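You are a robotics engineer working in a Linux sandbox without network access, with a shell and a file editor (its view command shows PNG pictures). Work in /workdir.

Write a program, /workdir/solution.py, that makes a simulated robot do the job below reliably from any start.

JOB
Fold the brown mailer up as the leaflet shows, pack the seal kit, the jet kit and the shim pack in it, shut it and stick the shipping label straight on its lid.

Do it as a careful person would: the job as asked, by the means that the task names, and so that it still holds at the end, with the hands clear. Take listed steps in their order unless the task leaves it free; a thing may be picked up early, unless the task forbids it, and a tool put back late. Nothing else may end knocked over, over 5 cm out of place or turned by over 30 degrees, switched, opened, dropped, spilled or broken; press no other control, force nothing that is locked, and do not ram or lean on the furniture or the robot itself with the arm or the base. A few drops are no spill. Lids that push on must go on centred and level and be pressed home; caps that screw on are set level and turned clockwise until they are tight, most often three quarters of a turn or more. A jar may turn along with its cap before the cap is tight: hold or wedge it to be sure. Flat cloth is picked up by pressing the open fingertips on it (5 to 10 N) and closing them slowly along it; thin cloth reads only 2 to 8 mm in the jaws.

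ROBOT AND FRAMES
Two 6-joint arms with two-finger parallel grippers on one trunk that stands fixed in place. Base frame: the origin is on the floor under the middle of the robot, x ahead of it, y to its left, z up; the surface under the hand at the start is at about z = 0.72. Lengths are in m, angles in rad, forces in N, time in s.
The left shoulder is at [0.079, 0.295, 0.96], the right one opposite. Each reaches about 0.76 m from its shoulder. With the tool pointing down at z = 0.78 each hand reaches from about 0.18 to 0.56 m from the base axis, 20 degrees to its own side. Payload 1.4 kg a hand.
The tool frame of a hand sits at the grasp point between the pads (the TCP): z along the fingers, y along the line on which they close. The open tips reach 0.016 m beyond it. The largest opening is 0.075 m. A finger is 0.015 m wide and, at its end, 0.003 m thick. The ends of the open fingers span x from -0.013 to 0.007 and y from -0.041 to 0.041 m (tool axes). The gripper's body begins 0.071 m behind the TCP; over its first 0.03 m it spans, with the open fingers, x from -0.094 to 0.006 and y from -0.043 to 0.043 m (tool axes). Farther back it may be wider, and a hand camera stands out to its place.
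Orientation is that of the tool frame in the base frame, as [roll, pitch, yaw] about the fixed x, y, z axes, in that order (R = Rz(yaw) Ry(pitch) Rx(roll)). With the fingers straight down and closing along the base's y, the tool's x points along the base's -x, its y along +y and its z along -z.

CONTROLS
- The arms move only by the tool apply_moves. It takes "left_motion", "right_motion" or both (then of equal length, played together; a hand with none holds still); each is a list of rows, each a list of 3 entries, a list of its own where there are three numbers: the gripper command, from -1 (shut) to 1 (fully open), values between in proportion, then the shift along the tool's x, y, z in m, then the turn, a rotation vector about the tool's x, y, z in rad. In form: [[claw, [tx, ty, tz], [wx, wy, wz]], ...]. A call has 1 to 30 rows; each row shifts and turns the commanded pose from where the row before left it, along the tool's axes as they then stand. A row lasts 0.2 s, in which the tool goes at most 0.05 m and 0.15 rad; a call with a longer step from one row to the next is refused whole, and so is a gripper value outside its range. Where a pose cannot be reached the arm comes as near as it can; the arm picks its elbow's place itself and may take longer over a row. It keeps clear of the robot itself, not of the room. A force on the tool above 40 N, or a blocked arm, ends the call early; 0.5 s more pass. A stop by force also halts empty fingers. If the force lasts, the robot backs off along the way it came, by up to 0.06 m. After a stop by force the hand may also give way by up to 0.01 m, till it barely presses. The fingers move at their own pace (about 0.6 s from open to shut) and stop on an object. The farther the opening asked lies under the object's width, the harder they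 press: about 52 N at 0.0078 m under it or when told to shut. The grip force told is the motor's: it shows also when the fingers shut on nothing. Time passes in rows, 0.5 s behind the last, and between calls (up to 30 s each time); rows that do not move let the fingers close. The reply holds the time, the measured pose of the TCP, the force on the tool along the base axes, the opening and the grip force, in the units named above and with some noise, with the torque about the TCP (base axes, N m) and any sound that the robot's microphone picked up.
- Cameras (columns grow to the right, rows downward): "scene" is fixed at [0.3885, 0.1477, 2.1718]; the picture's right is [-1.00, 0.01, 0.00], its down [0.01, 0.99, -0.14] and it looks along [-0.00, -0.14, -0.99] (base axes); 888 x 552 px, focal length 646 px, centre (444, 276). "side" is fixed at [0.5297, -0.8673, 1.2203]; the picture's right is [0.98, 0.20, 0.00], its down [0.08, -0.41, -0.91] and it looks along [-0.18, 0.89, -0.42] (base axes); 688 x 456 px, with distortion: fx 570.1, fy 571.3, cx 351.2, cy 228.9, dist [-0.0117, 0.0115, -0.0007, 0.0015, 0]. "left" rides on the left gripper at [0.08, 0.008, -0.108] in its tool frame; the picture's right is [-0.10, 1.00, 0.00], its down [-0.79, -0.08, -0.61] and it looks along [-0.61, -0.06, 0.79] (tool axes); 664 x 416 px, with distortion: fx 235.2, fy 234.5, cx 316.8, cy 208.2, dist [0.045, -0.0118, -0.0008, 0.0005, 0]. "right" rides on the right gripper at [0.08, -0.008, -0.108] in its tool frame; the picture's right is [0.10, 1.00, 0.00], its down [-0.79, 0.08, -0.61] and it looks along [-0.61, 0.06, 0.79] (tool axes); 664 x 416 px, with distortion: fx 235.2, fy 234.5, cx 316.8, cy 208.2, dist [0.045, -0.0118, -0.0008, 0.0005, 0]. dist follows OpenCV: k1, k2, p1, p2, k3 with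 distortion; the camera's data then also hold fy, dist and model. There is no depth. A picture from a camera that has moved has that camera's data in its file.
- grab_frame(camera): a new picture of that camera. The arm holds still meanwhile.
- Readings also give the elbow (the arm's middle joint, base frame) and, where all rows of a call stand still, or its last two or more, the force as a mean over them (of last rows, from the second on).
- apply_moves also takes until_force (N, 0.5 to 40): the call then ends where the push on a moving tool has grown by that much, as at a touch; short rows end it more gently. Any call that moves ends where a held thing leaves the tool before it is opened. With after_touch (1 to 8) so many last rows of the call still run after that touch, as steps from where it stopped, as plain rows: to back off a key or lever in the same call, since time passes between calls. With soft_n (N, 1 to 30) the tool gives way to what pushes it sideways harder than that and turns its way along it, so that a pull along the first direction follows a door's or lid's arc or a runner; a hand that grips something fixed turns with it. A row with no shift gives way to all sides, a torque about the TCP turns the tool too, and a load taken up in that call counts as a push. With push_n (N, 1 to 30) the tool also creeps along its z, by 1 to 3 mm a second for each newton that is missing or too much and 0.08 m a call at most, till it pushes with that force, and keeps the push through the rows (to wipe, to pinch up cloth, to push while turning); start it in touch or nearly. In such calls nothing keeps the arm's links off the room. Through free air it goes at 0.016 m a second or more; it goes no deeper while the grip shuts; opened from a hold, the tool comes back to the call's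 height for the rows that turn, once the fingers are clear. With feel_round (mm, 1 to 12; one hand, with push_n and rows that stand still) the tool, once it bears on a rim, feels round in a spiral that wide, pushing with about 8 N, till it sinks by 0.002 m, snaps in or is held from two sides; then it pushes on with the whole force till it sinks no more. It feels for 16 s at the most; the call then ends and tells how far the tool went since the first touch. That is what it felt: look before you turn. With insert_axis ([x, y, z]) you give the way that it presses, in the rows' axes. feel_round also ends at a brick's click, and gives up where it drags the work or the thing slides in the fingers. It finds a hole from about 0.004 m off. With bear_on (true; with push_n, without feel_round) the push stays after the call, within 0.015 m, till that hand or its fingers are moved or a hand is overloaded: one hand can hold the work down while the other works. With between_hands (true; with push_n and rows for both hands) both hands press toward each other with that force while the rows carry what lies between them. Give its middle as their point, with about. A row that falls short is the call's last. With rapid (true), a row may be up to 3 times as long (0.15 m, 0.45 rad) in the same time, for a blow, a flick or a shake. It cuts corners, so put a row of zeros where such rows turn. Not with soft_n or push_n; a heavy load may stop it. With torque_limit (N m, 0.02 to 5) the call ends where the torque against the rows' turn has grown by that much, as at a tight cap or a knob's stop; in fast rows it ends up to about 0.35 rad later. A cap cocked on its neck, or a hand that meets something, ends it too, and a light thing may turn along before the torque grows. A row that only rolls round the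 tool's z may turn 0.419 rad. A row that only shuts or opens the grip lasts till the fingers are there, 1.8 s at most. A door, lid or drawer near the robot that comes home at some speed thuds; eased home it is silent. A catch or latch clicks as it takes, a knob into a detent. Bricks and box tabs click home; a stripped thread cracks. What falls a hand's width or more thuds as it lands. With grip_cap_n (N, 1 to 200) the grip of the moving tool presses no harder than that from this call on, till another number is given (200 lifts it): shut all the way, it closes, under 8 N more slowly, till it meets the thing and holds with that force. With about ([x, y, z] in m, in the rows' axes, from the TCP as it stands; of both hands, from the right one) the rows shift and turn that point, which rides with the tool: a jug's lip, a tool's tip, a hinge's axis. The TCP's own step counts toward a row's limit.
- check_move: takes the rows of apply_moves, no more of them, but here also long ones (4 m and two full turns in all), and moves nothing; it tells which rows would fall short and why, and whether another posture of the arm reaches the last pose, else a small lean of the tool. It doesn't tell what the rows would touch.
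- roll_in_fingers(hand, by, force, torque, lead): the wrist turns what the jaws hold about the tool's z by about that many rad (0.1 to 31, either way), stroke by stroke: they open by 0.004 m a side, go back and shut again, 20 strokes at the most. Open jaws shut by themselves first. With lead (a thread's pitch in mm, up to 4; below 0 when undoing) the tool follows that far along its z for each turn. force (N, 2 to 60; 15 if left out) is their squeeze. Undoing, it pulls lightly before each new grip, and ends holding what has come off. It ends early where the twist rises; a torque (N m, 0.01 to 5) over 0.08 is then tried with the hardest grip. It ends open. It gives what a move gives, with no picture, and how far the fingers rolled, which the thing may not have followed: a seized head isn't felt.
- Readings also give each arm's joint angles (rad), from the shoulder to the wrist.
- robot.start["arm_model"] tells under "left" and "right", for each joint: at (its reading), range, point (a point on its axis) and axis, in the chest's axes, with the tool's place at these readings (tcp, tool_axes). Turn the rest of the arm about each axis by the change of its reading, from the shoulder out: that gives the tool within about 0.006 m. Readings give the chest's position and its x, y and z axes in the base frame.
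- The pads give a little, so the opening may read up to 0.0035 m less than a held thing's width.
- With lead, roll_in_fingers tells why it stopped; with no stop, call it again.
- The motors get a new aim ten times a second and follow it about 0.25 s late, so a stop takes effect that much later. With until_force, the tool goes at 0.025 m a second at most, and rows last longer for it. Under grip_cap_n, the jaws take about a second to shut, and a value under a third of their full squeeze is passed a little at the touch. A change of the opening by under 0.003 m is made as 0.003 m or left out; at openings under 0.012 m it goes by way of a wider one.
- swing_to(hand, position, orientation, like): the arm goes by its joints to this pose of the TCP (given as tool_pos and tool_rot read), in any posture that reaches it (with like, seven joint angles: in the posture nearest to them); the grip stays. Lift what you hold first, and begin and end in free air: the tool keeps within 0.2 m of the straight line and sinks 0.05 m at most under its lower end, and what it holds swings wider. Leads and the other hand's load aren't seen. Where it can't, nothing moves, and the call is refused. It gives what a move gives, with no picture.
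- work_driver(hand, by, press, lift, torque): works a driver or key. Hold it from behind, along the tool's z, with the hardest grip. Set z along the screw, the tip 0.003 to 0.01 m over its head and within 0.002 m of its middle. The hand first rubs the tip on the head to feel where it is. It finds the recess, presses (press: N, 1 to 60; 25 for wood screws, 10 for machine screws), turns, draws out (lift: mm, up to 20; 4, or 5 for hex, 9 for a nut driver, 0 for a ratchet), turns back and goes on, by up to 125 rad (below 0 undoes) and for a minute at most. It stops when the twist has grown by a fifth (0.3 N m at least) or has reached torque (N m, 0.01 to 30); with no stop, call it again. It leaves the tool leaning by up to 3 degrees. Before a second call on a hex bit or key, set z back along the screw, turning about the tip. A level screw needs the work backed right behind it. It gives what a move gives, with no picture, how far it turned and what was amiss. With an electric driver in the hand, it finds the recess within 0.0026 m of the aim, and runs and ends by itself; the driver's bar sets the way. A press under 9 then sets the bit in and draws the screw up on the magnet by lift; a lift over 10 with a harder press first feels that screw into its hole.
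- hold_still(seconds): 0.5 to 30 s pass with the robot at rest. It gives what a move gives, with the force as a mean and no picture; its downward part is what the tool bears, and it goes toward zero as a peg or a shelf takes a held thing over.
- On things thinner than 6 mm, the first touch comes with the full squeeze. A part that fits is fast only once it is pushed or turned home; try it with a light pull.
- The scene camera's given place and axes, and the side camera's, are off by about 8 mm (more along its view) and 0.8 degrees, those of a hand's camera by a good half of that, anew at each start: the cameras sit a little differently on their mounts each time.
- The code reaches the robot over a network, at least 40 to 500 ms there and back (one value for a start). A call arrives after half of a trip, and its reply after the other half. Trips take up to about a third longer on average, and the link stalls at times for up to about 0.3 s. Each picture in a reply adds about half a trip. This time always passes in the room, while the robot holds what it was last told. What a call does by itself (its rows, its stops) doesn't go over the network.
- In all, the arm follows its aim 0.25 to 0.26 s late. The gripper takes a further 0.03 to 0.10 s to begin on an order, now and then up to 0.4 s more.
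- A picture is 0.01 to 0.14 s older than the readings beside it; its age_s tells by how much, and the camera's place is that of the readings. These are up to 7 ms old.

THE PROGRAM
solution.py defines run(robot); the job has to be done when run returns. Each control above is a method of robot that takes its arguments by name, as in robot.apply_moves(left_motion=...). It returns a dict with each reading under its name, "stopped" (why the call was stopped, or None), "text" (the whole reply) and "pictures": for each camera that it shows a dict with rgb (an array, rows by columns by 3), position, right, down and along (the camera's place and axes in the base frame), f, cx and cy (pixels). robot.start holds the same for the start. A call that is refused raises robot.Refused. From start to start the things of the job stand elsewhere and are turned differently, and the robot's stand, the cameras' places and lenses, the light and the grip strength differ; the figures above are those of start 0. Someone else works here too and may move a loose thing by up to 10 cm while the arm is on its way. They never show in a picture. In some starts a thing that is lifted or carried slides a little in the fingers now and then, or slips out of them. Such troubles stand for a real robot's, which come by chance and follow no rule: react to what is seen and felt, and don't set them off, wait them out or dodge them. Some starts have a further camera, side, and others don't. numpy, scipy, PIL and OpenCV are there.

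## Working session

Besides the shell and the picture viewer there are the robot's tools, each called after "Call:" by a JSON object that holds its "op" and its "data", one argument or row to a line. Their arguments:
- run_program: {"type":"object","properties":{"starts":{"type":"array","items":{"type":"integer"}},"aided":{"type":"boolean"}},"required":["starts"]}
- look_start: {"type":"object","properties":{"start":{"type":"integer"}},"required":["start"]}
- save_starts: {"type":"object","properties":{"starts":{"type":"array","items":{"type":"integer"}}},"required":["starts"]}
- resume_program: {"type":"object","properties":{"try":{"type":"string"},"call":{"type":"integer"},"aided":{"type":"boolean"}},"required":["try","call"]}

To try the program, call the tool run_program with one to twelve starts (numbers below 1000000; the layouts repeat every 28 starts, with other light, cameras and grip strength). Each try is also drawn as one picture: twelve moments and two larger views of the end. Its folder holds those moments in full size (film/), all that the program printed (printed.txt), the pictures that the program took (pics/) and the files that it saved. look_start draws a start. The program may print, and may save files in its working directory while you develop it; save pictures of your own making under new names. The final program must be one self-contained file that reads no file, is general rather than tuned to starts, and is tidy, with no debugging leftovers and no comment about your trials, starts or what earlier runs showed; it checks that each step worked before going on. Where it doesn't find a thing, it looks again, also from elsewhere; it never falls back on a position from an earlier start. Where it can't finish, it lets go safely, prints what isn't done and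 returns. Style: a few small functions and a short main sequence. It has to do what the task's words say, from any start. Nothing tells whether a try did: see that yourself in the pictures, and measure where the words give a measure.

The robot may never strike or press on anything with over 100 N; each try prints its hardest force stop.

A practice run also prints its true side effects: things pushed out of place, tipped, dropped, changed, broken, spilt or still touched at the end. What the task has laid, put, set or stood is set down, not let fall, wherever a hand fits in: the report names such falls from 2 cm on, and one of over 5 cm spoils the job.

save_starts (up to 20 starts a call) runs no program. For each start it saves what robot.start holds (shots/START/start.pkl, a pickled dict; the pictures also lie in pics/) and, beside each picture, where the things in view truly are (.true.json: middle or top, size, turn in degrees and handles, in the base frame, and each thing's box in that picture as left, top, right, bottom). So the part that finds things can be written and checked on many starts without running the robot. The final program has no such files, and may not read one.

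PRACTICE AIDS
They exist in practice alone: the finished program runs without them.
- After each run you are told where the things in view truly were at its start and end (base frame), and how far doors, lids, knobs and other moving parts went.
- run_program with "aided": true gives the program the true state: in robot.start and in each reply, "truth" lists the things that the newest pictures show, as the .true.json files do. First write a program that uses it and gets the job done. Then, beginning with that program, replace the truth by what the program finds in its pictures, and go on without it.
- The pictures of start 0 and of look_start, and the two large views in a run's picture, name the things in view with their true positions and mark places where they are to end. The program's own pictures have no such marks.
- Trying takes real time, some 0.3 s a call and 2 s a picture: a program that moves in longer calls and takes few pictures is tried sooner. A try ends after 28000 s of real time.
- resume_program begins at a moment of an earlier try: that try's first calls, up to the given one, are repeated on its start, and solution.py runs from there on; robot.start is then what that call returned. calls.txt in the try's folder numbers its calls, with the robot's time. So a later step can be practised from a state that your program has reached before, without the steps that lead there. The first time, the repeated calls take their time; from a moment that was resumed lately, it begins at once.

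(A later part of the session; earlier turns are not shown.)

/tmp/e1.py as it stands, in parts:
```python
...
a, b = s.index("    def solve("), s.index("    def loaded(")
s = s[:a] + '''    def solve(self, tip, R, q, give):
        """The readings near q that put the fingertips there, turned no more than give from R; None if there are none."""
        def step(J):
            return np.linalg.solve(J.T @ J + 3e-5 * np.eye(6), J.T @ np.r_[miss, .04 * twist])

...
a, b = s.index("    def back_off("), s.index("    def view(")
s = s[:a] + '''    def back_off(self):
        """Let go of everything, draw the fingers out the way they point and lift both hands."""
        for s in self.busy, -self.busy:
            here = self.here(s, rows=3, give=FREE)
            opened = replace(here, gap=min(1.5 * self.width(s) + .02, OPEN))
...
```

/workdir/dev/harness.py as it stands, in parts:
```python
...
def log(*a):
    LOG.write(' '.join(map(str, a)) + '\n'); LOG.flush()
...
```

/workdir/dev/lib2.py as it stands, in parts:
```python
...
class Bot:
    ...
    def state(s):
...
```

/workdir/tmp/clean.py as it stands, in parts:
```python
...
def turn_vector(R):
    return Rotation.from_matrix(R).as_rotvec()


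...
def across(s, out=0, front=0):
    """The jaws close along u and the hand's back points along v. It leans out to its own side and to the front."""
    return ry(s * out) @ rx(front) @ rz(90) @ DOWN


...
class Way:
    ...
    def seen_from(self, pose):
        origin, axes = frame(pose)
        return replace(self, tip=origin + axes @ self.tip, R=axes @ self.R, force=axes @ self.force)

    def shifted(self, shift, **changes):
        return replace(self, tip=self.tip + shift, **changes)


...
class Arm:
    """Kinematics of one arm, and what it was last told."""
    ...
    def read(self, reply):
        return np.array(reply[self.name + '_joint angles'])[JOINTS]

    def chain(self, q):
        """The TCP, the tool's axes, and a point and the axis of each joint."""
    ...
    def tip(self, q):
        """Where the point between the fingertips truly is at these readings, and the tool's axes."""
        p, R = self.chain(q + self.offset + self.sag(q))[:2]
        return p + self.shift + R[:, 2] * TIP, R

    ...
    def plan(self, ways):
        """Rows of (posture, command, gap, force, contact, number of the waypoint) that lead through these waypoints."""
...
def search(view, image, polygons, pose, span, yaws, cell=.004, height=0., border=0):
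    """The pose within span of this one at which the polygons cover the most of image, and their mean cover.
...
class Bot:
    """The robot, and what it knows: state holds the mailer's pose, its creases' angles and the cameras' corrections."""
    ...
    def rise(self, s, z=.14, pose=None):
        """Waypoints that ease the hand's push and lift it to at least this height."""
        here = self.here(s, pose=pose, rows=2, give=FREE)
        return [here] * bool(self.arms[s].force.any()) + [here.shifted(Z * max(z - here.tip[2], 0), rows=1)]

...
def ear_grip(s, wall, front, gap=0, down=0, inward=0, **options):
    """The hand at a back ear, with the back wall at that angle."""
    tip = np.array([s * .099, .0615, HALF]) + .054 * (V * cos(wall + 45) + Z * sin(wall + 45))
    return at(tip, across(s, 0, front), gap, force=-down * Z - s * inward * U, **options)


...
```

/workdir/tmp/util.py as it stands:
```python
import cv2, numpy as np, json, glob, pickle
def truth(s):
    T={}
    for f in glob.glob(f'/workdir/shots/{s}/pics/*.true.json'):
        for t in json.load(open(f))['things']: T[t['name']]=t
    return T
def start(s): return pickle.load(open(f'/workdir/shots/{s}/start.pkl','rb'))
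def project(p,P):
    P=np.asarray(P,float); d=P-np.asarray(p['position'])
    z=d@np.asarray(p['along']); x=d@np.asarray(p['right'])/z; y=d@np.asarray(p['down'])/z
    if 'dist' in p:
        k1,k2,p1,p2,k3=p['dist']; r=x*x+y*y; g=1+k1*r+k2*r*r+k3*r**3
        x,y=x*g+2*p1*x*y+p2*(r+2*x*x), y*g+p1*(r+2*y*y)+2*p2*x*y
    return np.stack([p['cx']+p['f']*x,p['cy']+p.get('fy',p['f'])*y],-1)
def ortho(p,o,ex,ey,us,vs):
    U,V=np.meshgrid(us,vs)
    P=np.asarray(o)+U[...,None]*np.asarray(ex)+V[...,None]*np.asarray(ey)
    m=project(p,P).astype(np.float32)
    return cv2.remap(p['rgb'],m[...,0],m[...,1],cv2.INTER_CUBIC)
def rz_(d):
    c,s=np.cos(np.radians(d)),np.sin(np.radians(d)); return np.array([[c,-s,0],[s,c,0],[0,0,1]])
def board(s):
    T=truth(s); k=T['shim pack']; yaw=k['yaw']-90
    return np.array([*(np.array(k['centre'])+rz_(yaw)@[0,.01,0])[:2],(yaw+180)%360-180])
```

```bash
cd /workdir; for s in 57 55 64 53 52 65; do echo "-- $s $(sed -n '/==== 10/,/==== 11/p' runs/106_start$s/log.txt | grep -m1 LOOK | cut -c12-60)"; sed -n '/==== 10/,/==== 11/p' runs/106_start$s/log.txt | grep 'roll_side' | head -5 | awk '{$1="";$2="";$3="";print}' | sed 's/ L [-0-9,]* / L /' | cut -c1-140; done; grep -h 'riw=' runs/106_start57/log.txt | head -3 | cut -c1-120;  grep 'CAL' runs/106_start57/log.txt | cut -c1-400
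```

```text
-- 57 pic80 396,102/-90.5 moved 1,-9/-0.5 err -17,1/0.5
   R 193,-15,31 e-7,0,7 F2,-1,-2 w0 L e11,2,-0 F-0,2,5 w9 M1,17,2/-0 row=6 rwt=5 riw=53
   R 116,4,100 e-8,-4,4 F1,-1,1 w30 L e12,2,-0 F-0,2,6 w9 M1,17,1/-0 row=61 rwt=10 riw=75
   R 104,2,75 e1,-6,-7 F2,-0,3 w60 L e12,2,-0 F-0,0,3 w9 M1,17,1/-0 row=72 riw=99
   R 94,4,63 e3,-4,7 F2,-4,10 w65 L e12,2,-0 F-0,1,4 w9 M1,17,1/-0 row=84 riw=106 rbe=119
   R 83,12,62 e-9,4,31 F1,-6,17 w52 L e6,3,-1 F2,4,2 w9 M-2,22,1/3 row=85 rwt=3 riw=112
-- 55 pic80 394,8/-90.4 moved -1,-7/-0.4 err -4,3/0.6 c
   R 193,-13,32 e-7,2,7 F2,-2,0 w0 L e9,0,-2 F1,1,6 w9 M3,4,1/-1 row=7 rwt=8 riw=48
   R 116,5,98 e-8,-3,1 F1,-1,1 w30 L e10,-1,-2 F-0,1,6 w9 M2,5,1/0 rfe=89 row=83 riw=40
   R 104,3,80 e1,-5,-2 F2,-0,3 w59 L e11,-1,-2 F0,0,6 w9 M2,5,1/0 rfe=90 row=90 rwt=20 rbe=90 riw=73
   R 90,5,56 e-1,-3,1 F-1,0,5 w66 L e11,-1,-2 F-0,1,7 w9 M2,5,1/0 row=82 rwt=15 riw=108
   R 101,7,29 e9,-1,-2 F-1,0,-0 w50 L e9,-0,-2 F1,-0,6 w9 M3,5,1/0 row=90 rwt=20 riw=137
-- 64 pic74 392,85/-91.2 moved -3,-5/-1.2 err -5,5/0.8 
   R 192,-12,34 e-8,3,9 F1,0,-2 w0 L e9,-1,-3 F1,0,4 w9 M5,5,1/-1 row=7 rwt=8 riw=48
   R 116,4,99 e-8,-4,3 F2,-1,0 w30 L e9,-1,-3 F-1,1,6 w9 M4,5,1/0 row=81 riw=42
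   R 105,2,78 e2,-6,-4 F5,-3,5 w60 L e9,-2,-3 F0,1,6 w9 M4,5,1/0 row=90 rfe=91 rwt=25 rbe=91 riw=72
   R 91,5,56 e-0,-3,1 F-3,0,5 w66 L e9,-2,-3 F-0,1,5 w9 M4,5,1/0 row=81 rwt=19 riw=104
   R 103,7,27 e11,-1,-4 F-1,-1,0 w50 L e6,-2,-3 F1,0,5 w9 M5,5,1/0 row=90 rwt=25 riw=134
-- 53 pic74 393,241/-91.5 moved -2,-4/-1.5 err -12,-1/-
   R 189,-11,36 e-11,4,11 F1,0,-2 w0 L e7,-1,0 F1,-2,9 w9 M-1,11,1/0 riw=42 rwt=10 row=10
   R 110,1,98 e-14,-7,2 F2,0,1 w30 L e8,-1,0 F0,-2,10 w9 M-2,11,1/0 riw=30 rwt=6 row=88
   R 105,1,78 e2,-7,-4 F5,-2,3 w60 L e9,-1,0 F-2,-2,9 w9 M-2,11,1/0 riw=49 rwt=41 row=90
   R 95,4,48 e4,-4,-8 F2,0,3 w65 L e9,-1,0 F-0,-2,10 w9 M-2,11,1/0 riw=75 rwt=58 row=85
   R 113,4,19 e21,-4,-13 F5,-3,2 w50 L e6,-2,0 F1,0,8 w9 M-1,11,1/0 riw=100 rwt=73 row=89
-- 52 pic77 393,101/-91.4 moved -2,-4/-1.4 err -13,-2/-
   R 192,-13,33 e-8,2,8 F2,1,1 w0 L e8,1,-3 F0,0,5 w9 M-2,12,1/0 row=8 rwt=8 riw=45
   R 116,4,99 e-8,-3,2 F2,-1,1 w30 L e8,1,-3 F-0,-0,5 w9 M-3,13,1/0 row=84 rwt=6 riw=35
   R 107,2,79 e3,-6,-3 F3,-2,4 w60 L e9,0,-3 F0,-0,6 w9 M-3,13,1/0 row=90 rwt=35 riw=60 rbe=90
   R 96,3,50 e5,-5,-5 F3,-1,4 w65 L e9,0,-3 F0,-2,7 w9 M-3,13,1/0 row=85 rwt=45 riw=87
   R 114,3,23 e22,-5,-8 F-0,-1,1 w50 L e8,0,-3 F-0,-1,5 w9 M-3,13,1/0 row=90 rwt=59 riw=115
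-- 65 pic81 392,61/-91.0 moved -3,-14/-1.0 err 6,-3/-0.
   R 192,-17,33 e-8,-2,8 F3,-1,2 w0 L e9,1,-3 F-0,-1,7 w9 M-3,-6,1/0 row=10 rwt=11 riw=42
   R 114,0,99 e-10,-8,2 F1,-1,1 w30 L e10,1,-3 F-0,1,6 w9 M-3,-5,1/0 row=88 rwt=5 riw=27
   R 108,-1,79 e4,-9,-3 F4,-3,5 w60 L e11,0,-3 F-2,-0,6 w9 M-3,-5,1/0 row=90 rfe=90 rbe=90 rwt=50 riw=44
   R 98,-3,47 e7,-11,-8 F0,-0,2 w66 L e11,0,-3 F-1,-1,4 w9 M-3,-5,1/0 row=86 rbe=89 rwt=65 riw=70
   R 110,-2,25 e18,-10,-6 F1,-1,2 w50 L e8,1,-3 F2,-1,7 w9 M-3,-5,1/0 row=89 rwt=82 riw=86
43 93s act/straddle:1011 R 184,-2,20 e2,-2,-4 F3,-1,17 w57 M-10,18,2/-1 riw=4
52 117s act/straddle:1009 R 198,-1,2 e11,-1,1 F7,-0,19 w74 M-9,19,2/-0 riw=6
53 120s act/straddle:1011 R 188,0,25 e7,0,-0 F3,0,18 w70 M-10,19,2/-0 rwt=7 riw=42
   CAL scene [-5.3, -1.9, 7.4, -0.4, 0.4, 0.2, 0.0, 0.0, 0.0, 0.0, 0.0, 0.0, 0.0, 0.0, 0.0] right [-0.8, 3.1, -0.4, 0.4, 0.4, -0.1, 0.6, -1.3, 0.9, 1.9, 1.5, -0.2, -0.6, -7.1, 2.5] left [2.0, -2.3, 0.2, -0.2, 0.5, 0.1, 0.4, -1.3, 0.9, 2.9, 1.5, 1.2, -6.9, -10.6, 1.1] line 0.041 front 0.246
```

```bash
cd /workdir; sed -n '/    def look/,$p' src/e_bot.py; cat dev/off.py | head -40; ls runs/106_start57 | grep -v '^ck' | tr '\n' ' '; grep '^12[5-9] \|^13[0-2] \|^28[6-9] ' runs/106_start57/calls.txt | cut -c1-300
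```

```text
    def look(self, *choices, sides=(1, -1)):
        """Stand back and measure the mailer's pose, and the creases in choices (each a list of ways they may stand)."""
        for ahead, z, span in (0, .17, .12), (-.03, .22, .25):
            self.stand_back(sides, self.state['x'] + ahead, self.state['y'], z)
            state = track([self.view()] + [self.view(s) for s in sides], self.state, choices, span)
            if state:
                self.state = state
                return
        raise GiveUp('the mailer is not to be seen')

    def until(self, done, act, choices, what, tries=3):
        """Act and look, till the look shows that it is done."""
        for _ in range(tries):
            if done():
                return
            try:
                act()
            except Upset:
                self.back_off()
            self.look(*choices)
            if self.state['base']:
                self.move(1, [at((.165, .02, z), across(1, 10, 10), 0, pace=pace) for z, pace in ((.12, .035), (.004, .008), (.12, .02))])
                self.look(*choices)
        if not done():
            raise GiveUp(what)


def track(views, state, choices, span):
    """The state that fits these pictures, the first of them the scene camera's; None if the mailer isn't in them."""
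    def score(guess):
        return sum(likeness(view, guess) for view in views) - .1 * sum(abs(guess[name] - state[name]) for name in PANELS)

    def choose(guess):
        for choice in choices:
            guess = max(({**guess, **folds} for folds in choice), key=score)
        return guess

    def settle(guess):
        pose, _ = search(views[0], views[0].card, outlines(guess), expected, span, expected[2] + np.arange(-30, 31, 3), border=3)
        guess, _ = fit(views, {**guess, **dict(zip(POSE_SPREAD, pose))}, POSE_SPREAD, (12, 8, 5))
        return fit(views, choose(choose(guess)), {**POSE_SPREAD, **loose, **creases}, (8, 5, 3, 3))

    expected, creases = pose_of(state), {name: 8 for choice in choices for name in choice[0]}
    loose = {key: sigma for view in views for key, sigma in spread_of(view.name, [.0007] * 3 + [.15] * 3).items()}
    guesses = [{**state, 'base': 0}, choose({**state, 'base': 0})]
    if 20 < guesses[1]['back wall'] < 60:
        guesses.append({**guesses[1], 'base': guesses[1]['back wall']})
    new, agreeing = max(map(settle, guesses), key=lambda result: score(result[0]))
    return {key: state[key] if key in loose else new[key] for key in state} if sum(agreeing) > 40 else None


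def likeness(view, state):
    """How much card, less how much table, the model covers in a picture; card counts less where a panel's shade is uneven."""
    card, shade = view.aim(state).card[::2, ::2], view.shade[::2, ::2]
    card = card - np.maximum(card, 0) * np.clip((.23 - view.warmth[::2, ::2]) * 30, 0, 1.5)     # pale wood is no card
    numbers = np.zeros(card.shape, np.uint8)
    panels = sorted((place(outline, pose_of(state)) for outline in outlines(state)), key=lambda p: -np.linalg.norm(p.mean(0) - view.eye))
    for i, panel in enumerate(panels):
        cv2.fillPoly(numbers, [np.round(view.project(panel) * 8).astype(np.int32)], i + 1, cv2.LINE_8, 4)
    covered = numbers > 0
    card, shade, numbers = card[covered], shade[covered], numbers[covered]
    weight = np.maximum(card, 0)
    means = np.bincount(numbers, weight * shade) / (np.bincount(numbers, weight) + 1e-6)
    return (card - weight * np.minimum(((shade - means[numbers]) / .5) ** 2, 1)).sum()
"""offline access to a run's pictures: from off import *"""
import sys, glob, json, pickle, os, time
sys.path.insert(0, '/workdir/tmp')
exec(''.join(open(f).read() for f in sorted(glob.glob('/workdir/src/*.py'))))
import util
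def files(run): return [f for f in sorted(glob.glob(f'/workdir/runs/{run}/pics/*.png')) if not os.path.basename(f).startswith('000')]
def rgb(run, seq): return cv2.imread(files(run)[seq - 1])[..., ::-1].copy()
def pic(run, seq):
    f = files(run)[seq - 1]; p = json.load(open(f[:-3] + 'json')); p['rgb'] = rgb(run, seq); return p
ARMS = {n: Arm(util.start(0), n) for n in HAND.values()}
def looks(run): return pickle.load(open(f'/workdir/runs/{run}/looks.pkl', 'rb'))
def views(run, L):
    return [View({**m, 'rgb': rgb(run, m['seq'])}, name, ARMS.get(name), q).aim(L['state']) for m, name, q in L['views']]
def overlay(vs, state, out, scale=1, crop=True):
    ims = []
    for v in vs:
        v.aim(state); im = np.clip(v.rgb, 0, 255).astype(np.uint8)[..., ::-1].copy()
        P = [v.project(place(o, pose_of(state))) for o in outlines(state)]
        for p in P: cv2.polylines(im, [np.round(p * 16).astype(np.int32)], True, (255, 0, 255), 1, cv2.LINE_AA, 4)
        if v.name == 'scene':
            c = np.concatenate(P).mean(0).astype(int); im = cv2.resize(im[max(c[1] - 104, 0):max(c[1] - 104, 0) + 208, c[0] - 166:c[0] + 166], (664, 416))
        ims.append(im)
    cv2.imwrite(out, cv2.resize(np.hstack(ims), None, fx=scale, fy=scale, interpolation=cv2.INTER_AREA))
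calls.txt film film.png log.txt looks.pkl pics printed.txt solution.py 125 287.9 s grab_frame
126 288.5 s grab_frame
127 289.2 s grab_frame
128 294.6 s apply_moves
129 295.8 s swing_to
130 296.9 s swing_to
131 300.9 s apply_moves
132 302.3 s apply_moves
286 700.9 s apply_moves
287 702.6 s apply_moves
288 703.8 s swing_to
289 704.9 s swing_to
```

```bash
cd /workdir/dev; cat > /tmp/y.py <<'EOF'
from off import *
def load(f):
    d, arms, reply, n, first, T = pickle.load(open(f,'rb'))
    bot = Bot.__new__(Bot); vars(bot).update(d, reply=reply, arms={s: Arm.__new__(Arm) for s in arms})
    for s in arms: vars(bot.arms[s]).update(arms[s])
    return bot
fs=sorted(glob.glob('/workdir/runs/106_start57/ck_*'),key=lambda f:float(f.split('_')[-1][:-4]))
f=[f for f in fs if 280<float(f.split('_')[-1][:-4])<290][-1]; print(f)
bot=load(f); a=bot.arms[1]; print(np.round(a.range.T,2)); print(bot.pose)
s=1; opened = ear_grip(s, 0, -6, .06); over = opened.shifted(.05 * Z - .01 * V, R=across(s, 0, 2))
ways=bot.rise(s) + [over.shifted(.02 * Z), over, opened, replace(opened, rows=2), ear_grip(s, 0, -6, rows=4)]
for i,r in enumerate(a.plan([w.seen_from(bot.pose) for w in ways])): print(i+1,np.round(r[1],2),r[-1])
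EOF
PYTHONPATH=$PYTHONPATH:. python /tmp/y.py
```

```text
/workdir/runs/106_start57/ck_c_287.5.pkl
[[-2.55 -1.51  0.06 -1.51  0.06 -2.03]
 [ 2.99  2.03  3.02  1.51  3.08  2.03]]
[ 3.42095290e-01  7.86337073e-02 -8.64426959e+01]
1 [ 0.28  0.13  2.01  0.75  0.96 -1.04] 0
2 [ 0.33  0.17  1.99  0.7   1.02 -0.87] 1
3 [ 0.37  0.21  1.95  0.66  1.09 -0.72] 1
4 [ 0.41  0.26  1.9   0.65  1.15 -0.57] 1
5 [ 0.44  0.32  1.84  0.65  1.22 -0.43] 1
6 [ 0.47  0.38  1.77  0.66  1.28 -0.3 ] 1
7 [ 0.5   0.45  1.68  0.7   1.33 -0.17] 1
8 [ 0.52  0.53  1.58  0.75  1.39 -0.05] 1
9 [0.54 0.61 1.47 0.81 1.43 0.07] 1
10 [0.56 0.7  1.34 0.89 1.48 0.19] 1
11 [0.57 0.8  1.18 0.98 1.51 0.31] 1
12 [0.58 0.92 1.   1.1  1.54 0.43] 1
13 [0.59 1.06 0.75 1.26 1.56 0.54] 1
14 [0.59 1.07 0.81 1.18 1.56 0.54] 2
15 [0.57 1.24 0.58 1.3  1.53 0.52] 3
16 [0.56 1.48 0.22 1.46 1.49 0.51] 3
17 [0.56 1.48 0.22 1.46 1.49 0.51] 4
18 [0.56 1.48 0.22 1.46 1.49 0.51] 4
19 [0.56 1.48 0.22 1.46 1.49 0.51] 5
20 [0.56 1.48 0.22 1.46 1.49 0.51] 5
21 [0.56 1.48 0.22 1.46 1.49 0.51] 5
22 [0.56 1.48 0.22 1.46 1.49 0.51] 5
```

```bash
cd /workdir/dev; cat >> /tmp/y.py <<'EOF'
print('----')
for q3 in np.arange(0,.9,.1):
    q=np.array([.56,1.4,q3,1.4,1.5,.5]); p,R,pts,ax=a.chain(q); print(round(q3,1), round(np.linalg.norm(np.cross(pts[3]-pts[1],ax[1])),4), end=' | ')
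EOF
PYTHONPATH=$PYTHONPATH:. python /tmp/y.py | sed -n '/----/,$p'; echo; cat mockall; sed -n 1,60p mock2.py | cut -c1-190
```

```text
----
0.0 0.5126 | 0.1 0.515 | 0.2 0.5162 | 0.3 0.5161 | 0.4 0.5146 | 0.5 0.5119 | 0.6 0.5079 | 0.7 0.5027 | 0.8 0.4962 | 
#!/bin/bash
cd /workdir; (python dev/mock2.py "*range(14)" $@ > tmp/m1.txt & python dev/mock2.py "*range(14,28)" $@ > tmp/m2.txt; wait); cat tmp/m1.txt tmp/m2.txt | awk '/^start/{s=$2; t=t" "s $3; next}{print s, $0}END{print t}' | cut -c1-400 | sort -k2,2n -k3,3 -s
"""dry run of src/*.py with ideal perception: reach and clearances.  usage: mock2.py starts [first step] [flags]"""
import sys, os, glob, traceback, io, contextlib, collections
sys.path[:0]=['/workdir/tmp','/workdir/dev']
os.environ['OMP_NUM_THREADS']='1'; os.environ['OPENBLAS_NUM_THREADS']='1'
import numpy as np, cv2
import util
X0F=[(0,1),(0,1),(0,0),(0,0),(0,0),(0,0),(1,0),(2,0),(2,0),(2,0),(3,0),(4,0)]
X=np.load('/workdir/tmp/caps.npy')
def caps(arm,q,w):
    p,Rt,P,A=arm.chain(q); c5=p+Rt@[-.044,0,-.1663]
    F5=np.c_[A[4],np.cross(A[5],A[4]),A[5]]; F4=np.c_[A[4],A[3],np.cross(A[4],A[3])]
    e=(P[3]-P[2]); e-=A[3]*(e@A[3]); e/=np.linalg.norm(e); F3=np.c_[e,A[3],np.cross(e,A[3])]
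    e=(P[2]-P[1]); e-=A[3]*(e@A[3]); e/=np.linalg.norm(e); F2=np.c_[e,A[3],np.cross(e,A[3])]
    ce=P[2]+A[3]*((P[3]-P[2])@A[3]); Fr=[(Rt,p),(F5,c5),(F4,c5),(F3,P[3]),(F2,ce)]
    a=[];b=[];r=[]
    for (f,m),v in zip(X0F,X):
        R,p=Fr[f]
        for s in((1,-1) if m else (1,)):
            o=np.array([0,w/2*m,0]); k=np.array([1,s,1]); a.append(p+R@((v[:3]+o)*k)); b.append(p+R@((v[3:6]+o)*k)); r.append(v[6])
    return np.array(a),np.array(b),np.array(r)
def segd(a,b):
    p,d1=a[0][:,None],(a[1]-a[0])[:,None]; q,d2=b[0][None],(b[1]-b[0])[None]; r=p-q
    A=(d1*d1).sum(-1); E=(d2*d2).sum(-1); F=(d2*r).sum(-1); C=(d1*r).sum(-1); B=(d1*d2).sum(-1)
    s=np.clip((B*F-C*E)/(A*E-B*B+1e-12),0,1); t=np.clip((B*s+F)/E,0,1); s=np.clip((B*t-C)/A,0,1)
    return np.linalg.norm(r+s[...,None]*d1-t[...,None]*d2,axis=-1)-a[2][:,None]-b[2][None]
def slab(c):
    t=np.linspace(0,1,9)[:,None,None]; P=c[0]+(c[1]-c[0])*t; dx=P[...,0]-.15; dz=P[...,2]-.82
    return (np.where((dx<0)&(dz<0),np.maximum(dx,dz),np.hypot(np.maximum(dx,0),np.maximum(dz,0))).min(0)-c[2])[:-1]
def box(x,y,h,d=.012):
    g=[np.linspace(a,b,max(2,int((b-a)/d)+1)) for a,b in(x,y,h)]; P=np.stack(np.meshgrid(*g),-1).reshape(-1,3)
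    return P[np.any([(P[:,i]==g[i][0])|(P[:,i]==g[i][-1]) for i in range(3)],0)]*[1,1,-1]
RIG={'body':np.r_[box((-.094,.006),(-.043,.043),(.087,.11)),box((-.075,-.015),(-.03,.03),(.11,.16))],'cam':np.r_[box((.068,.098),(-.022,.022),(.122,.152)),box((-.01,.07),(-.01,.01),(.135,.15
_H={}
def hand(w):
    w=round(w,3)
    if w not in _H:
        o={'tip':[],'fing':[]}
        for h in np.arange(0,.086,.005):
            t=np.interp(h,[0,.025,.07],[.003,.007,.023]); x0=np.interp(h,[0,.055,.072,.085],[-.008,-.062,-.105,-.105])
            for x in np.linspace(x0,.004,int((.004-x0)/.008)+2):
                for y in(w/2,min(w/2+t,.046)): o['tip' if h<.026 else 'fing']+=[(x,y,-h),(x,-y,-h)]
        _H[w]={**{k:np.array(v) for k,v in o.items()},**RIG}
    return _H[w]
def cloud(arm,q,w):
    p,R=arm.tip(q); out={k:p+P@R.T for k,P in hand(w).items()}
    A,B,r=caps(arm,q+arm.offset,w); out['wrist']=np.concatenate([A[8:13]+(B[8:13]-A[8:13])*t for t in np.linspace(0,1,7)])
    return out
def pdist(P,R,t,O):
    Q=(P-t)@R; O=O[:,:2]; E=np.roll(O,-1,0)-O
    D=Q[:,None,:2]-O[None]; s=np.clip((D*E).sum(-1)/(E*E).sum(-1),0,1); d=np.linalg.norm(D-s[...,None]*E,axis=-1).min(1)
    c=E[:,0]*D[...,1]-E[:,1]*D[...,0]; ins=(c>=0).all(1)|(c<=0).all(1)
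    return np.hypot(np.where(ins,0,d),Q[:,2])-.00135
ab=lambda n:''.join(w[0] for w in n.split()) if ' ' in n else n
class Any(float):
    __lt__=lambda s,o:True
    __gt__=lambda s,o:o<.0065
    def __sub__(s,o): return 0
    def __add__(s,o): return .02
LINES=[f'{os.path.basename(f)[0]}{i+1}' for f in sorted(glob.glob('/workdir/src/*.py')) for i,_ in enumerate(open(f))]
def mock(n,card=False,show=None,hook=None,setup=False):
```

```bash
cd /workdir; cat src/f_prepare.py; sed -n 60,130p dev/mock2.py | cut -c1-220
```

```text
# ---------------------------------------------------------------- making ready

def calibrate(bot):
    """Find the blank, and from pictures of it learn where the cameras and the fingertips truly are."""
    views = []
    for u, v, z, R in [(.25, 0, .17, lambda s: along(s, 20)), (.15, 0, .11, lambda s: across(s, 0, 35)),
                       (.18, .12, .12, lambda s: across(s, 0, 20)), (.14, .12, .2, lambda s: along(s, 35, 0, 45)),
                       (.14, .05, .22, lambda s: along(s, 40, 30))]:
        centre = (np.clip(bot.state['x'], .33, .38), np.clip(bot.state['y'], -.08, .02), SQUARE)
        bot.go({s: [at((s * u, v, z), R(s)), at((s * u, v, z), R(s), rows=2)] for s in HAND}, dict.fromkeys(HAND, centre))
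        if not views:
            views.append(bot.view())
            pose, _ = search(views[0], views[0].card, outlines({}), (.4, -.05, 0), .3, np.arange(-180, 180, 3), .005, border=3)
            bot.state.update(zip(POSE_SPREAD, pose))
        views += [bot.view(s) for s in HAND]
    state, spread = bot.state, {**POSE_SPREAD, **spread_of('scene', [.01] * 3 + [.8] * 3)}
    for name in HAND.values():
        mount = mount_shift([view for view in views if view.name == name])
        state.update(spread_of(name, [0] * 7 + [-1, .9, 0, 0, 0, *mount]))
        spread.update(spread_of(name, [.004, .004, .002, .4, .4, .4, .6, .4, .5, 2, 2, 4]))
    bot.state, agreeing = fit(views, state, spread, (30, 30, 20, 12, 8, 5, 3, 3))
    for arm in bot.arms.values():
        fix = corrections(bot.state, arm.name)
        arm.shift, arm.offset = fix[:3], np.radians(fix[6:12])
    bot.table = table_outline(views[0].aim(bot.state))
    return min(agreeing) > 25


def survey(bot, *names):
    """Find these things from above, with the arms out of the way; what is hidden is sought with the arms elsewhere."""
    missing = list(names)
    for x, u in (.26, .11), (.22, .48), (.33, .25):
        bot.travel({s: at((x, -s * u, .25), rz(SQUARE) @ across(s, 10, 10), .05) for s in HAND})
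        view = bot.view()
        bot.table = cv2.convexHull(np.vstack([bot.table, table_outline(view)]))
        view.crop(bot.table, [np.vstack([arm.chain(arm.q)[2], arm.tip(arm.q)[0]]) for arm in bot.arms.values()])
        for name in list(missing):
            if name == 'label':
                pose = find_label(view, (.5, -.38, 0), .25, 90)
            elif name == 'board':
                pose = board_under_kits(view, bot.state) if bot.board_home is None else find_board(view, bot.state, bot.things[name], .2)
            else:
                pose = find_kit(view, name, (.45, .2, 0), .4)
            if pose is not None:
                bot.things[name] = pose
                missing.remove(name)
        if not missing:
            return
    raise GiveUp(f'the {missing[0]} is not to be seen')


def size_up(bot):
    if not (calibrate(bot) or calibrate(bot)):
        raise GiveUp('the blank is not to be seen')
    survey(bot, 'label', 'board')
    bot.line = np.clip(feeder_side(bot.things['label']) + .31, -.04, .09)


def near(pose, target, distance, angle):
    return np.linalg.norm(pose[:2] - target[:2]) < distance and abs(wrap(pose[2] - target[2])) < angle


def confirmed(bot, name, seen, angle=180):
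    """The thing's pose as a hand's camera has seen it from near; failing that, the one on which two surveys agree."""
    pose = bot.things[name]
    if seen is not None and near(seen, pose, .027, angle):
        return seen
    if name in bot.doubted and near(bot.doubted.pop(name), pose, .008, 4):
        return pose
    bot.doubted[name] = pose
    raise Upset(f'the {name} is not where it was')


def path(pose, target, n=6):
    return np.linspace(pose, [*target[:2], pose[2] + wrap(target[2] - pose[2])], n)


def rail_grip(pose, end, sign, z=.017, gap=0, **options):
    """The left hand at the board's rail, towards that end of it, leaning as far as its reach asks."""
    tip = place((end * .04, RAIL, z), pose) - TABLE * Z
    ray, direction = tip[:2] - shoulder(-1), pose[2] + 90 - sign * 90
    lean = np.interp(np.linalg.norm(ray), [.4, .56], [6, 35])
    ahead = ray @ [cos(direction), sin(direction)] / np.linalg.norm(ray)
    return at(tip, heading(direction, lean * np.clip(3 * ahead, -.5, 1)), gap, **options)


def slide_board(bot, target):
    """Take the board by its rail and slide it there."""
    def ways(end, sign):
        poses = path(bot.things['board'], target)
        over, down = (rail_grip(poses[0], end, sign, z, .036, pace=pace) for z, pace in ((.11, .035), (.017, .015)))
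        return [[over, replace(over, rows=2)], [down, replace(down, rows=3), replace(down, gap=0, rows=5)],
                [rail_grip(pose, end, sign, pace=.015) for pose in [*poses, poses[-1], poses[-1]]],
                [rail_grip(poses[-1], end, sign, z, .036, rows=3) for z in (.017, .12)]]

    def radius(end):
        return np.linalg.norm(rail_grip(bot.things['board'], end, 1).tip[:2] - shoulder(-1))

    outward = 1 if cos(path(bot.things['board'], target, 3)[1, 2] + 10) > 0 else -1
    options = [(end, sign) for sign in (outward, -outward) for end in sorted((1, -1), key=radius)]
    bot.move(-1, bot.rise(-1))
    option = next((option for option in options if bot.can(-1, sum(ways(*option), []), WORLD)), None)
    if option is None:
        raise GiveUp('the board is out of reach')
    bot.move(-1, ways(*option)[0], WORLD)
    seen = confirmed(bot, 'board', find_board(bot.view(-1), bot.state, bot.things['board'], .03), 6)
    rail = rz(seen[2]) @ U                  # the hand's camera may not see both of its ends
    bot.things['board'] = seen = seen - rail * (rail @ (seen - bot.things['board']))
    _, grip, slide, leave = ways(*option)
    bot.move(-1, grip, WORLD, cap=30)
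    if not .006 < bot.width(-1) < .018:
        raise Upset('missed the rail')
    if bot.board_home is None:
        bot.board_home = seen
    bot.things['board'] = target
    bot.move(-1, slide, WORLD)
    pull = np.zeros(3)
    for _ in range(4):
        lag = (slide[-1].tip - place(bot.felt(-1), bot.pose)) * [1, 1, 0]
        if np.linalg.norm(lag) > .006:
            pull += 170 * lag
            bot.move(-1, [replace(slide[-1], force=pull.copy(), rows=3)], WORLD)
    bot.move(-1, [replace(slide[-1], rows=2)] + leave, WORLD, cap=200)


def bring_board(bot, target, distance, angle):
    for tries_left in range(4, -1, -1):
        if near(bot.things['board'], target, distance, angle):
            return
        if not tries_left:
            raise GiveUp('the board does not move')
        try:
            slide_board(bot, target)
        except Upset:
            bot.back_off()
        survey(bot, 'board')


def park_board(bot):
    bring_board(bot, parking(bot.things['board'], bot.line, bot.table), .018, 8)
    bot.look()


def put_board_back(bot):
    if bot.board_home is not None:
        x, y = rim_of(BOARD[0], bot.board_home)
        room = (y + np.maximum(x - .49, 0) * 5).min() - .135
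        if room < bot.state['y']:
            bring_mailer(bot, bot.state['x'], room - .005)
        survey(bot, 'board')
        bring_board(bot, bot.board_home, .02, 10)


def drag(bot, target):
    """Press two closed grippers on the blank, or on the shut box, and slide it there."""
    def stance(s, pose, z=0., **options):
        tip = place(points[s] + z * Z, pose) - TABLE * Z
        out, front = np.interp(s * tip[1], [-.05, .15], [10, 25]), np.interp(tip[0], [.3, .52], [0, 28])
        return at(tip, rz(SQUARE) @ across(s, out, front), 0, **options)

    poses = path(bot.pose, target, 4)
    x, y, yaw = bot.pose
    if bot.state['lid'] > 45:
        points = {s: (s * .085, 0, LID_TOP) for s in HAND}
    elif bot.state['back wall'] > 5:
        points = {s: (s * .145, 0, .003) for s in HAND}
    else:
        points = {s: rz(-yaw) @ (max(.04, .31 - x), -s * .11 - y / 4, .003) for s in HAND}
    ways = {s: bot.rise(s, .12, WORLD) + [stance(s, poses[0], .09), stance(s, poses[0], .012), stance(s, poses[0], pace=.01),
                                          stance(s, poses[0], force=-10 * Z)] for s in HAND}
    bot.go(ways, dict.fromkeys(HAND, WORLD))
    bot.state.update(zip(POSE_SPREAD, poses[-1]))
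    pulls, poses = dict.fromkeys(HAND, 0), [*poses[1:], poses[-1]]
    for _ in range(4):
        lags = {s: rz(target[2]) @ (points[s] - bot.felt(s)) * [1, 1, 0] for s in HAND}
        lags = {s: lag * (np.linalg.norm(lag) > .004) for s, lag in lags.items()}
        if not np.any(list(lags.values())):
            break
        pulls = {s: .8 * pulls[s] + 4 * lag / (np.linalg.norm(lag) + .006) for s, lag in lags.items()}
        bot.go({s: [stance(s, pose, force=pulls[s] - 10 * Z, rows=3, pace=.015) for pose in poses] for s in HAND},
               dict.fromkeys(HAND, WORLD))
        poses = poses[-1:]


def bring_mailer(bot, x, y=None):
    target = np.array([x, bot.line if y is None else y, SQUARE])
    bot.until(lambda: near(bot.pose, target, .012, 3.5), lambda: drag(bot, target), [], 'the mailer does not move', 7)


def table_front(bot):
    return next(x for x in np.arange(.05, .4, .004) if cv2.pointPolygonTest(bot.table, (x, bot.line), False) > 0)


def mock(n,card=False,show=None,hook=None,setup=False):
    g={'__name__':'sol'}; exec(compile(''.join(open(f).read() for f in sorted(glob.glob('/workdir/src/*.py'))),'sol','exec'),g)
    st=util.start(n); T=util.truth(n); rz,place=g['rz'],g['place']; warn=collections.OrderedDict(); cur=['']
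    lab=T['shipping label']; W={'board':util.board(n),'label':np.array([*lab['centre'][:2],(lab['yaw']+180)%180-90])}
    rel={k:np.array([*(rz(-W['board'][2])@(np.array([*T[k]['centre'][:2],0])-[*W['board'][:2],0]))[:2],T[k]['yaw']-W['board'][2]]) for k in g['KITS']}
    packed={}
    class Robot:
        class Refused(Exception): pass
        start=st; t=0; n=0; pics=0
        def rep(m):
            r=dict(st,stopped=None,text='')
            for a in bot.arms.values(): r[a.name+'_joint angles']=np.insert(a.q,2,0)
            return r
        def apply_moves(m,**k):
            m.t+=.2*len(k.get('left_motion') or k.get('right_motion'))+.8; m.n+=1
            for h in('left','right'):
                for row in k.get(h+'_motion') or []: assert np.linalg.norm(row[1])<=.05 and np.linalg.norm(row[2])<=.15 and -1<=row[0]<=1,row
            return m.rep()
        def swing_to(m,**k): return m.rep()
        def check_move(m,**k): m.n+=1; return m.rep()
        def grab_frame(m,camera): m.t+=.4; m.pics+=1; return st
        def hold_still(m,seconds): m.t+=seconds; return m.rep()
    robot=Robot(); Bot=g['Bot']; bot=Bot(robot); realview=bot.view(); V=g['View']
    Bot.width=lambda b,s:Any(b.arms[s].gap)
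    def view(b,s=None): robot.grab_frame(''); return realview
    Bot.view=view
    m=T['brown mailer']; pose0=np.array([*m['centre'][:2],m['yaw']])
    g['search']=lambda *a,**k:(pose0,1); g['mount_shift']=lambda v:np.zeros(3); g['fit']=lambda v,state,*a:(state,[99]); g['track']=lambda v,state,*a:state
    def board(): 
        if 'board' in bot.things: W['board']=bot.things['board']
        return W['board']
    g['find_board']=g['board_under_kits']=lambda *a:board()
    def kitpose(k):
        if k in packed: return np.array([*place((packed[k],0,0),bot.pose)[:2],bot.pose[2]+90])
        return np.array([*place((*rel[k][:2],0),board())[:2],(rel[k][2]+board()[2]+90)%180-90])
    g['find_kit']=lambda v,k,*a:kitpose(k)
    g['find_label']=lambda v,near,span,swing,ground=None,*a:W['label'] if ground is None else np.array(near)
    def wrapf(name,after):
        f=g[name]
        def h(*a,**k):
            r=f(*a,**k); after(*a,**k); return r
        g[name]=h
    wrapf('stow_kit',lambda b,kit,d:packed.update({kit:g['SLOTS'][kit]}))
    def pushed(b,s,hinge,out,*a):
        d=rz(b.state['yaw'])@out*-.008; b.state['x']+=d[0]; b.state['y']+=d[1]
    wrapf('straddle',pushed)
    def note(key,val):
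        k=(cur[0],key); warn[k]=min(warn.get(k,(999,)),val)
    def where():
        fs=[f for f in traceback.extract_stack() if f.filename=='sol' and f.name not in('go','play','move','run','until','<lambda>','<listcomp>','<genexpr>')]
        return f'{fs[-1].name}:{LINES[fs[-1].lineno-1]}' if fs else '-'
    def watch(plans):
        n=max(map(len,plans.values())); wh=where(); gaps={s:a.gap for s,a in bot.arms.items()}
        o,M=g['frame'](bot.pose); F=g['panel_frames'](bot.state)
        obst={'feeder':(W['label'],(-.022,.097),(-.06,.06),.075),'board':(board(),(-.12,.12),(-.065,.065),.028)}
        for i in range(n):
            row={s:plans[s][min(i,len(plans[s])-1)] if s in plans else (a.q,a.told,a.gap) for s,a in bot.arms.items()}
            c={s:caps(a,row[s][1],gaps[s]) for s,a in bot.arms.items()}; D=segd(c[1],c[-1])
            if D.min()<.012: note((wh,'arms'),(round(D.min()*1000),f'{i}/{n}',*map(int,np.unravel_index(D.argmin(),D.shape))))
            for s in plans:
                if i>=len(plans[s]): continue
                D=slab(c[s])
                if D.min()<.034: note((wh,'slab'),(round(D.min()*1000),s,f'{i}/{n}',int(D.argmin())))
                if i%2 and i<len(plans[s])-1: continue
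                C=cloud(bot.arms[s],row[s][0],max(row[s][2],.003))
                for k,P in C.items():
                    mg=.033*(k=='wrist')
                    for name,(p,xs,ys,top) in obst.items():
                        if name=='board' and k in('tip','fing') and wh.split(':')[0] in('slide_board','fetch_kit','stow_kit'): continue
                        Q=(P-[*p[:2],.72])@rz(p[2]); d=np.linalg.norm(np.maximum(np.maximum([xs[0],ys[0],0]-Q,Q-[xs[1],ys[1],top]),0),axis=1).min()-mg
                        if d<.008 and not(name=='feeder' and k=='tip' and 'peel' in wh): note((wh,name),(round(d*1000),s,k,f'{i}/{n}'))
```

```bash
cd /workdir; python - <<'EOF'
import glob,re
for f in sorted(glob.glob('runs/106_*/log.txt')+glob.glob('runs/095_*/log.txt')):
    t=open(f).read(); line=float(re.search(r'line (\S+) front',t)[1]); fr=re.search(r'front (0\.\d+)',t)[1]; o=[]
    for k in (2,3,4,5,6,7):
        seg=t.split(f'==== {k} ')[1].split('====')[0]; m=re.findall(r'LOOK#\d+ pic\d+ (\d+),(-?\d+)/(-?[\d.]+)',seg)
        if m: o.append(f"{k}:{m[-1][0]},{int(m[-1][1])-line*1000:+.0f}/{float(m[-1][2])+90:+.0f}({len(m)})")
    print(f[5:16],f'{line*1000:.0f}',fr,*o)
EOF
cd dev; cat > /tmp/y2.py <<'EOF'
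exec(open('/tmp/y.py').read().split("s=1; opened")[0])
for lim in .06,.42:
  a.range[2,0]=lim
  for x in .31,.325,.34,.355:
    o=[]
    for y in np.arange(.04,.15,.01):
        bot.state.update(x=x,y=y,yaw=-90)
        try:
            opened = ear_grip(1, 0, -6, .06); over = opened.shifted(.05 * Z - .01 * V, R=across(1, 0, 2))
            p=a.plan([w.seen_from(bot.pose) for w in [over.shifted(.02*Z),over,opened]]); q=p[-1][0]
            o.append(f"{q[2]:.2f}/{np.degrees(np.linalg.norm(turn_vector(a.tip(q)[1]@opened.seen_from(bot.pose).R.T))):.0f}")
        except Upset: o.append('-')
    print(lim,x,*o)
EOF
PYTHONPATH=$PYTHONPATH:. python /tmp/y2.py | tail -8
```

```text
095_start21 14 0.162 2:310,+1/-2(2) 3:316,+6/-2(4) 4:313,+9/-2(4) 5:398,+0/-0(1) 6:347,-4/-3(5) 7:336,-2/-2(2)
095_start22 -40 0.206 2:339,-10/+1(2) 3:345,-23/+2(4) 4:342,-24/+1(4) 5:401,-5/+0(1) 6:343,+2/-1(5) 7:329,-2/-1(2)
095_start23 -40 0.190 2:330,-1/-2(5) 3:331,-9/-2(4) 4:327,-9/-1(4) 5:399,-4/+1(1) 6:347,+6/+2(4) 7:331,+8/+2(2)
095_start28 24 0.146 2:307,-6/+1(2) 3:311,-16/+2(4) 4:308,-19/+2(4) 5:397,-2/+1(1) 6:352,-10/-2(5) 7:344,-8/-2(2)
095_start30 -40 0.206 2:338,-9/+3(3) 3:344,-4/+2(4) 4:340,+5/+2(4) 5:401,-3/+1(1) 6:350,+2/+3(4) 7:334,+2/+3(2)
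095_start32 -40 0.218 2:339,-8/+2(2) 3:345,+22/-0(4) 4:344,+30/+0(4) 5:399,+3/+0(1) 6:366,+5/-2(4) 7:351,+6/-0(2)
095_start33 -27 0.154 2:312,+2/-1(3) 3:315,+0/-1(4) 4:312,+8/-1(4) 5:399,-2/+0(1) 6:349,+4/+4(5) 7:338,+7/+5(2)
095_start35 79 0.206 2:335,-7/+3(2) 3:340,-14/+4(4) 4:337,-6/+4(4) 5:400,-1/-0(1) 6:352,-40/+0(5) 7:337,-35/+0(2)
095_start38 -12 0.150 2:306,+0/+3(2) 3:311,+15/+1(4) 4:307,+13/+1(4) 5:404,+0/+0(1) 6:350,+2/-1(4) 7:334,+6/-2(3)
095_start41 48 0.166 2:315,-1/+3(2) 3:318,+2/+4(4) 4:313,+9/+4(4) 5:399,-2/+1(1) 6:348,-35/-2(5) 7:328,-29/-2(2)
095_start46 -40 0.258 2:338,-7/+3(3) 3:343,+1/+3(4) 4:340,+11/+3(4) 5:416,-4/+1(1) 6:350,+5/+3(4) 7:336,+5/+4(2)
095_start47 -15 0.134 2:308,-5/+0(3) 3:310,+0/-0(4) 4:307,+5/-0(4) 5:399,-5/+2(1) 6:352,+4/-0(5) 7:343,+6/+0(2)
106_start52 36 0.150 2:312,-4/-1(2) 3:315,-10/+0(4) 4:312,-3/+1(4) 5:399,-2/+1(1) 6:356,-16/+2(4) 7:342,-11/+2(2)
106_start53 90 0.154 2:308,-7/+0(2) 3:312,-7/+1(4) 4:306,-12/+1(4) 5:406,-3/+1(1) 6:366,-35/+2(3) 7:357,-34/+2(2)
106_start54 -40 0.146 2:307,-5/+0(2) 3:309,-14/+1(4) 4:306,-11/+1(4) 5:398,-5/+1(1) 6:347,+0/-0(5) 7:336,-3/-1(2)
106_start55 -40 0.206 2:338,-8/+2(3) 3:344,-6/+2(4) 4:339,-15/+1(4) 5:401,-5/+1(1) 6:355,+2/+4(4) 7:354,+2/+4(2)
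106_start57 41 0.246 2:336,+5/+2(1) 3:341,+36/+2(5) 4:342,+38/+4(4) 5:380,+0/+0(2) 6:349,-27/-1(4) 7:345,-26/-2(2)
106_start59 47 0.146 2:308,-6/-0(2) 3:314,+7/+0(4) 4:310,+9/+0(4) 5:401,-1/+0(1) 6:350,-32/-3(5) 7:339,-33/-3(2)
106_start62 63 0.202 2:336,-9/+2(2) 3:345,+12/+1(5) 4:343,+7/+2(4) 5:400,-5/+1(1) 6:347,-43/-1(5) 7:337,-32/-2(4)
106_start64 -5 0.166 2:315,-8/+3(1) 3:316,-5/+3(4) 4:315,-9/+3(4) 5:402,-2/+1(1) 6:349,+5/+4(4) 7:344,+7/+4(2)
106_start65 -21 0.154 2:313,-9/+1(2) 3:321,-31/+2(4) 4:314,-39/+1(4) 5:401,-11/-1(1) 6:347,+6/+0(5) 7:340,+6/-2(2)
106_start67 -32 0.262 2:339,-7/+1(2) 3:343,-6/+1(4) 4:341,-2/+1(4) 5:422,-5/-0(1) 6:351,+6/+2(4) 7:340,+5/+1(2)
106_start68 -40 0.266 2:343,-4/-0(2) 3:351,-1/-0(4) 4:348,-5/-1(4) 5:421,-3/-0(1) 6:365,+11/+0(3) 7:362,+12/+1(2)
106_start70 -40 0.194 2:343,-9/+0(2) 3:346,-8/+0(4) 4:341,-8/+0(4) 5:396,-4/+0(1) 6:344,+2/+2(4) 7:339,+1/+2(2)
0.06 0.31 1.11/0 1.06/0 1.01/0 0.96/0 0.89/0 0.83/0 0.75/0 0.65/0 0.53/0 0.30/0 0.22/1
0.06 0.325 0.98/0 0.93/0 0.87/0 0.80/0 0.73/0 0.64/0 0.52/0 0.29/0 0.22/1 0.22/3 0.22/4
0.06 0.34 0.83/0 0.76/0 0.69/0 0.60/0 0.47/0 0.22/0 0.22/1 0.22/3 0.22/4 0.22/5 0.21/7
0.06 0.355 0.62/0 0.52/0 0.36/0 0.22/1 0.22/2 0.22/3 0.22/4 0.22/5 0.19/7 - -
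0.42 0.31 1.11/0 1.06/0 1.01/0 0.96/0 0.89/0 0.83/0 0.75/0 0.65/0 0.53/0 0.42/1 0.42/2
0.42 0.325 0.98/0 0.93/0 0.87/0 0.80/0 0.73/0 0.64/0 0.52/0 0.42/1 0.42/2 0.42/3 0.42/5
0.42 0.34 0.83/0 0.76/0 0.69/0 0.60/0 0.47/0 0.42/1 0.42/2 0.42/3 0.42/5 0.42/6 0.42/7
0.42 0.355 0.62/0 0.52/0 0.42/0 0.42/1 0.42/3 0.42/4 0.42/5 0.42/6 0.42/7 - -
```

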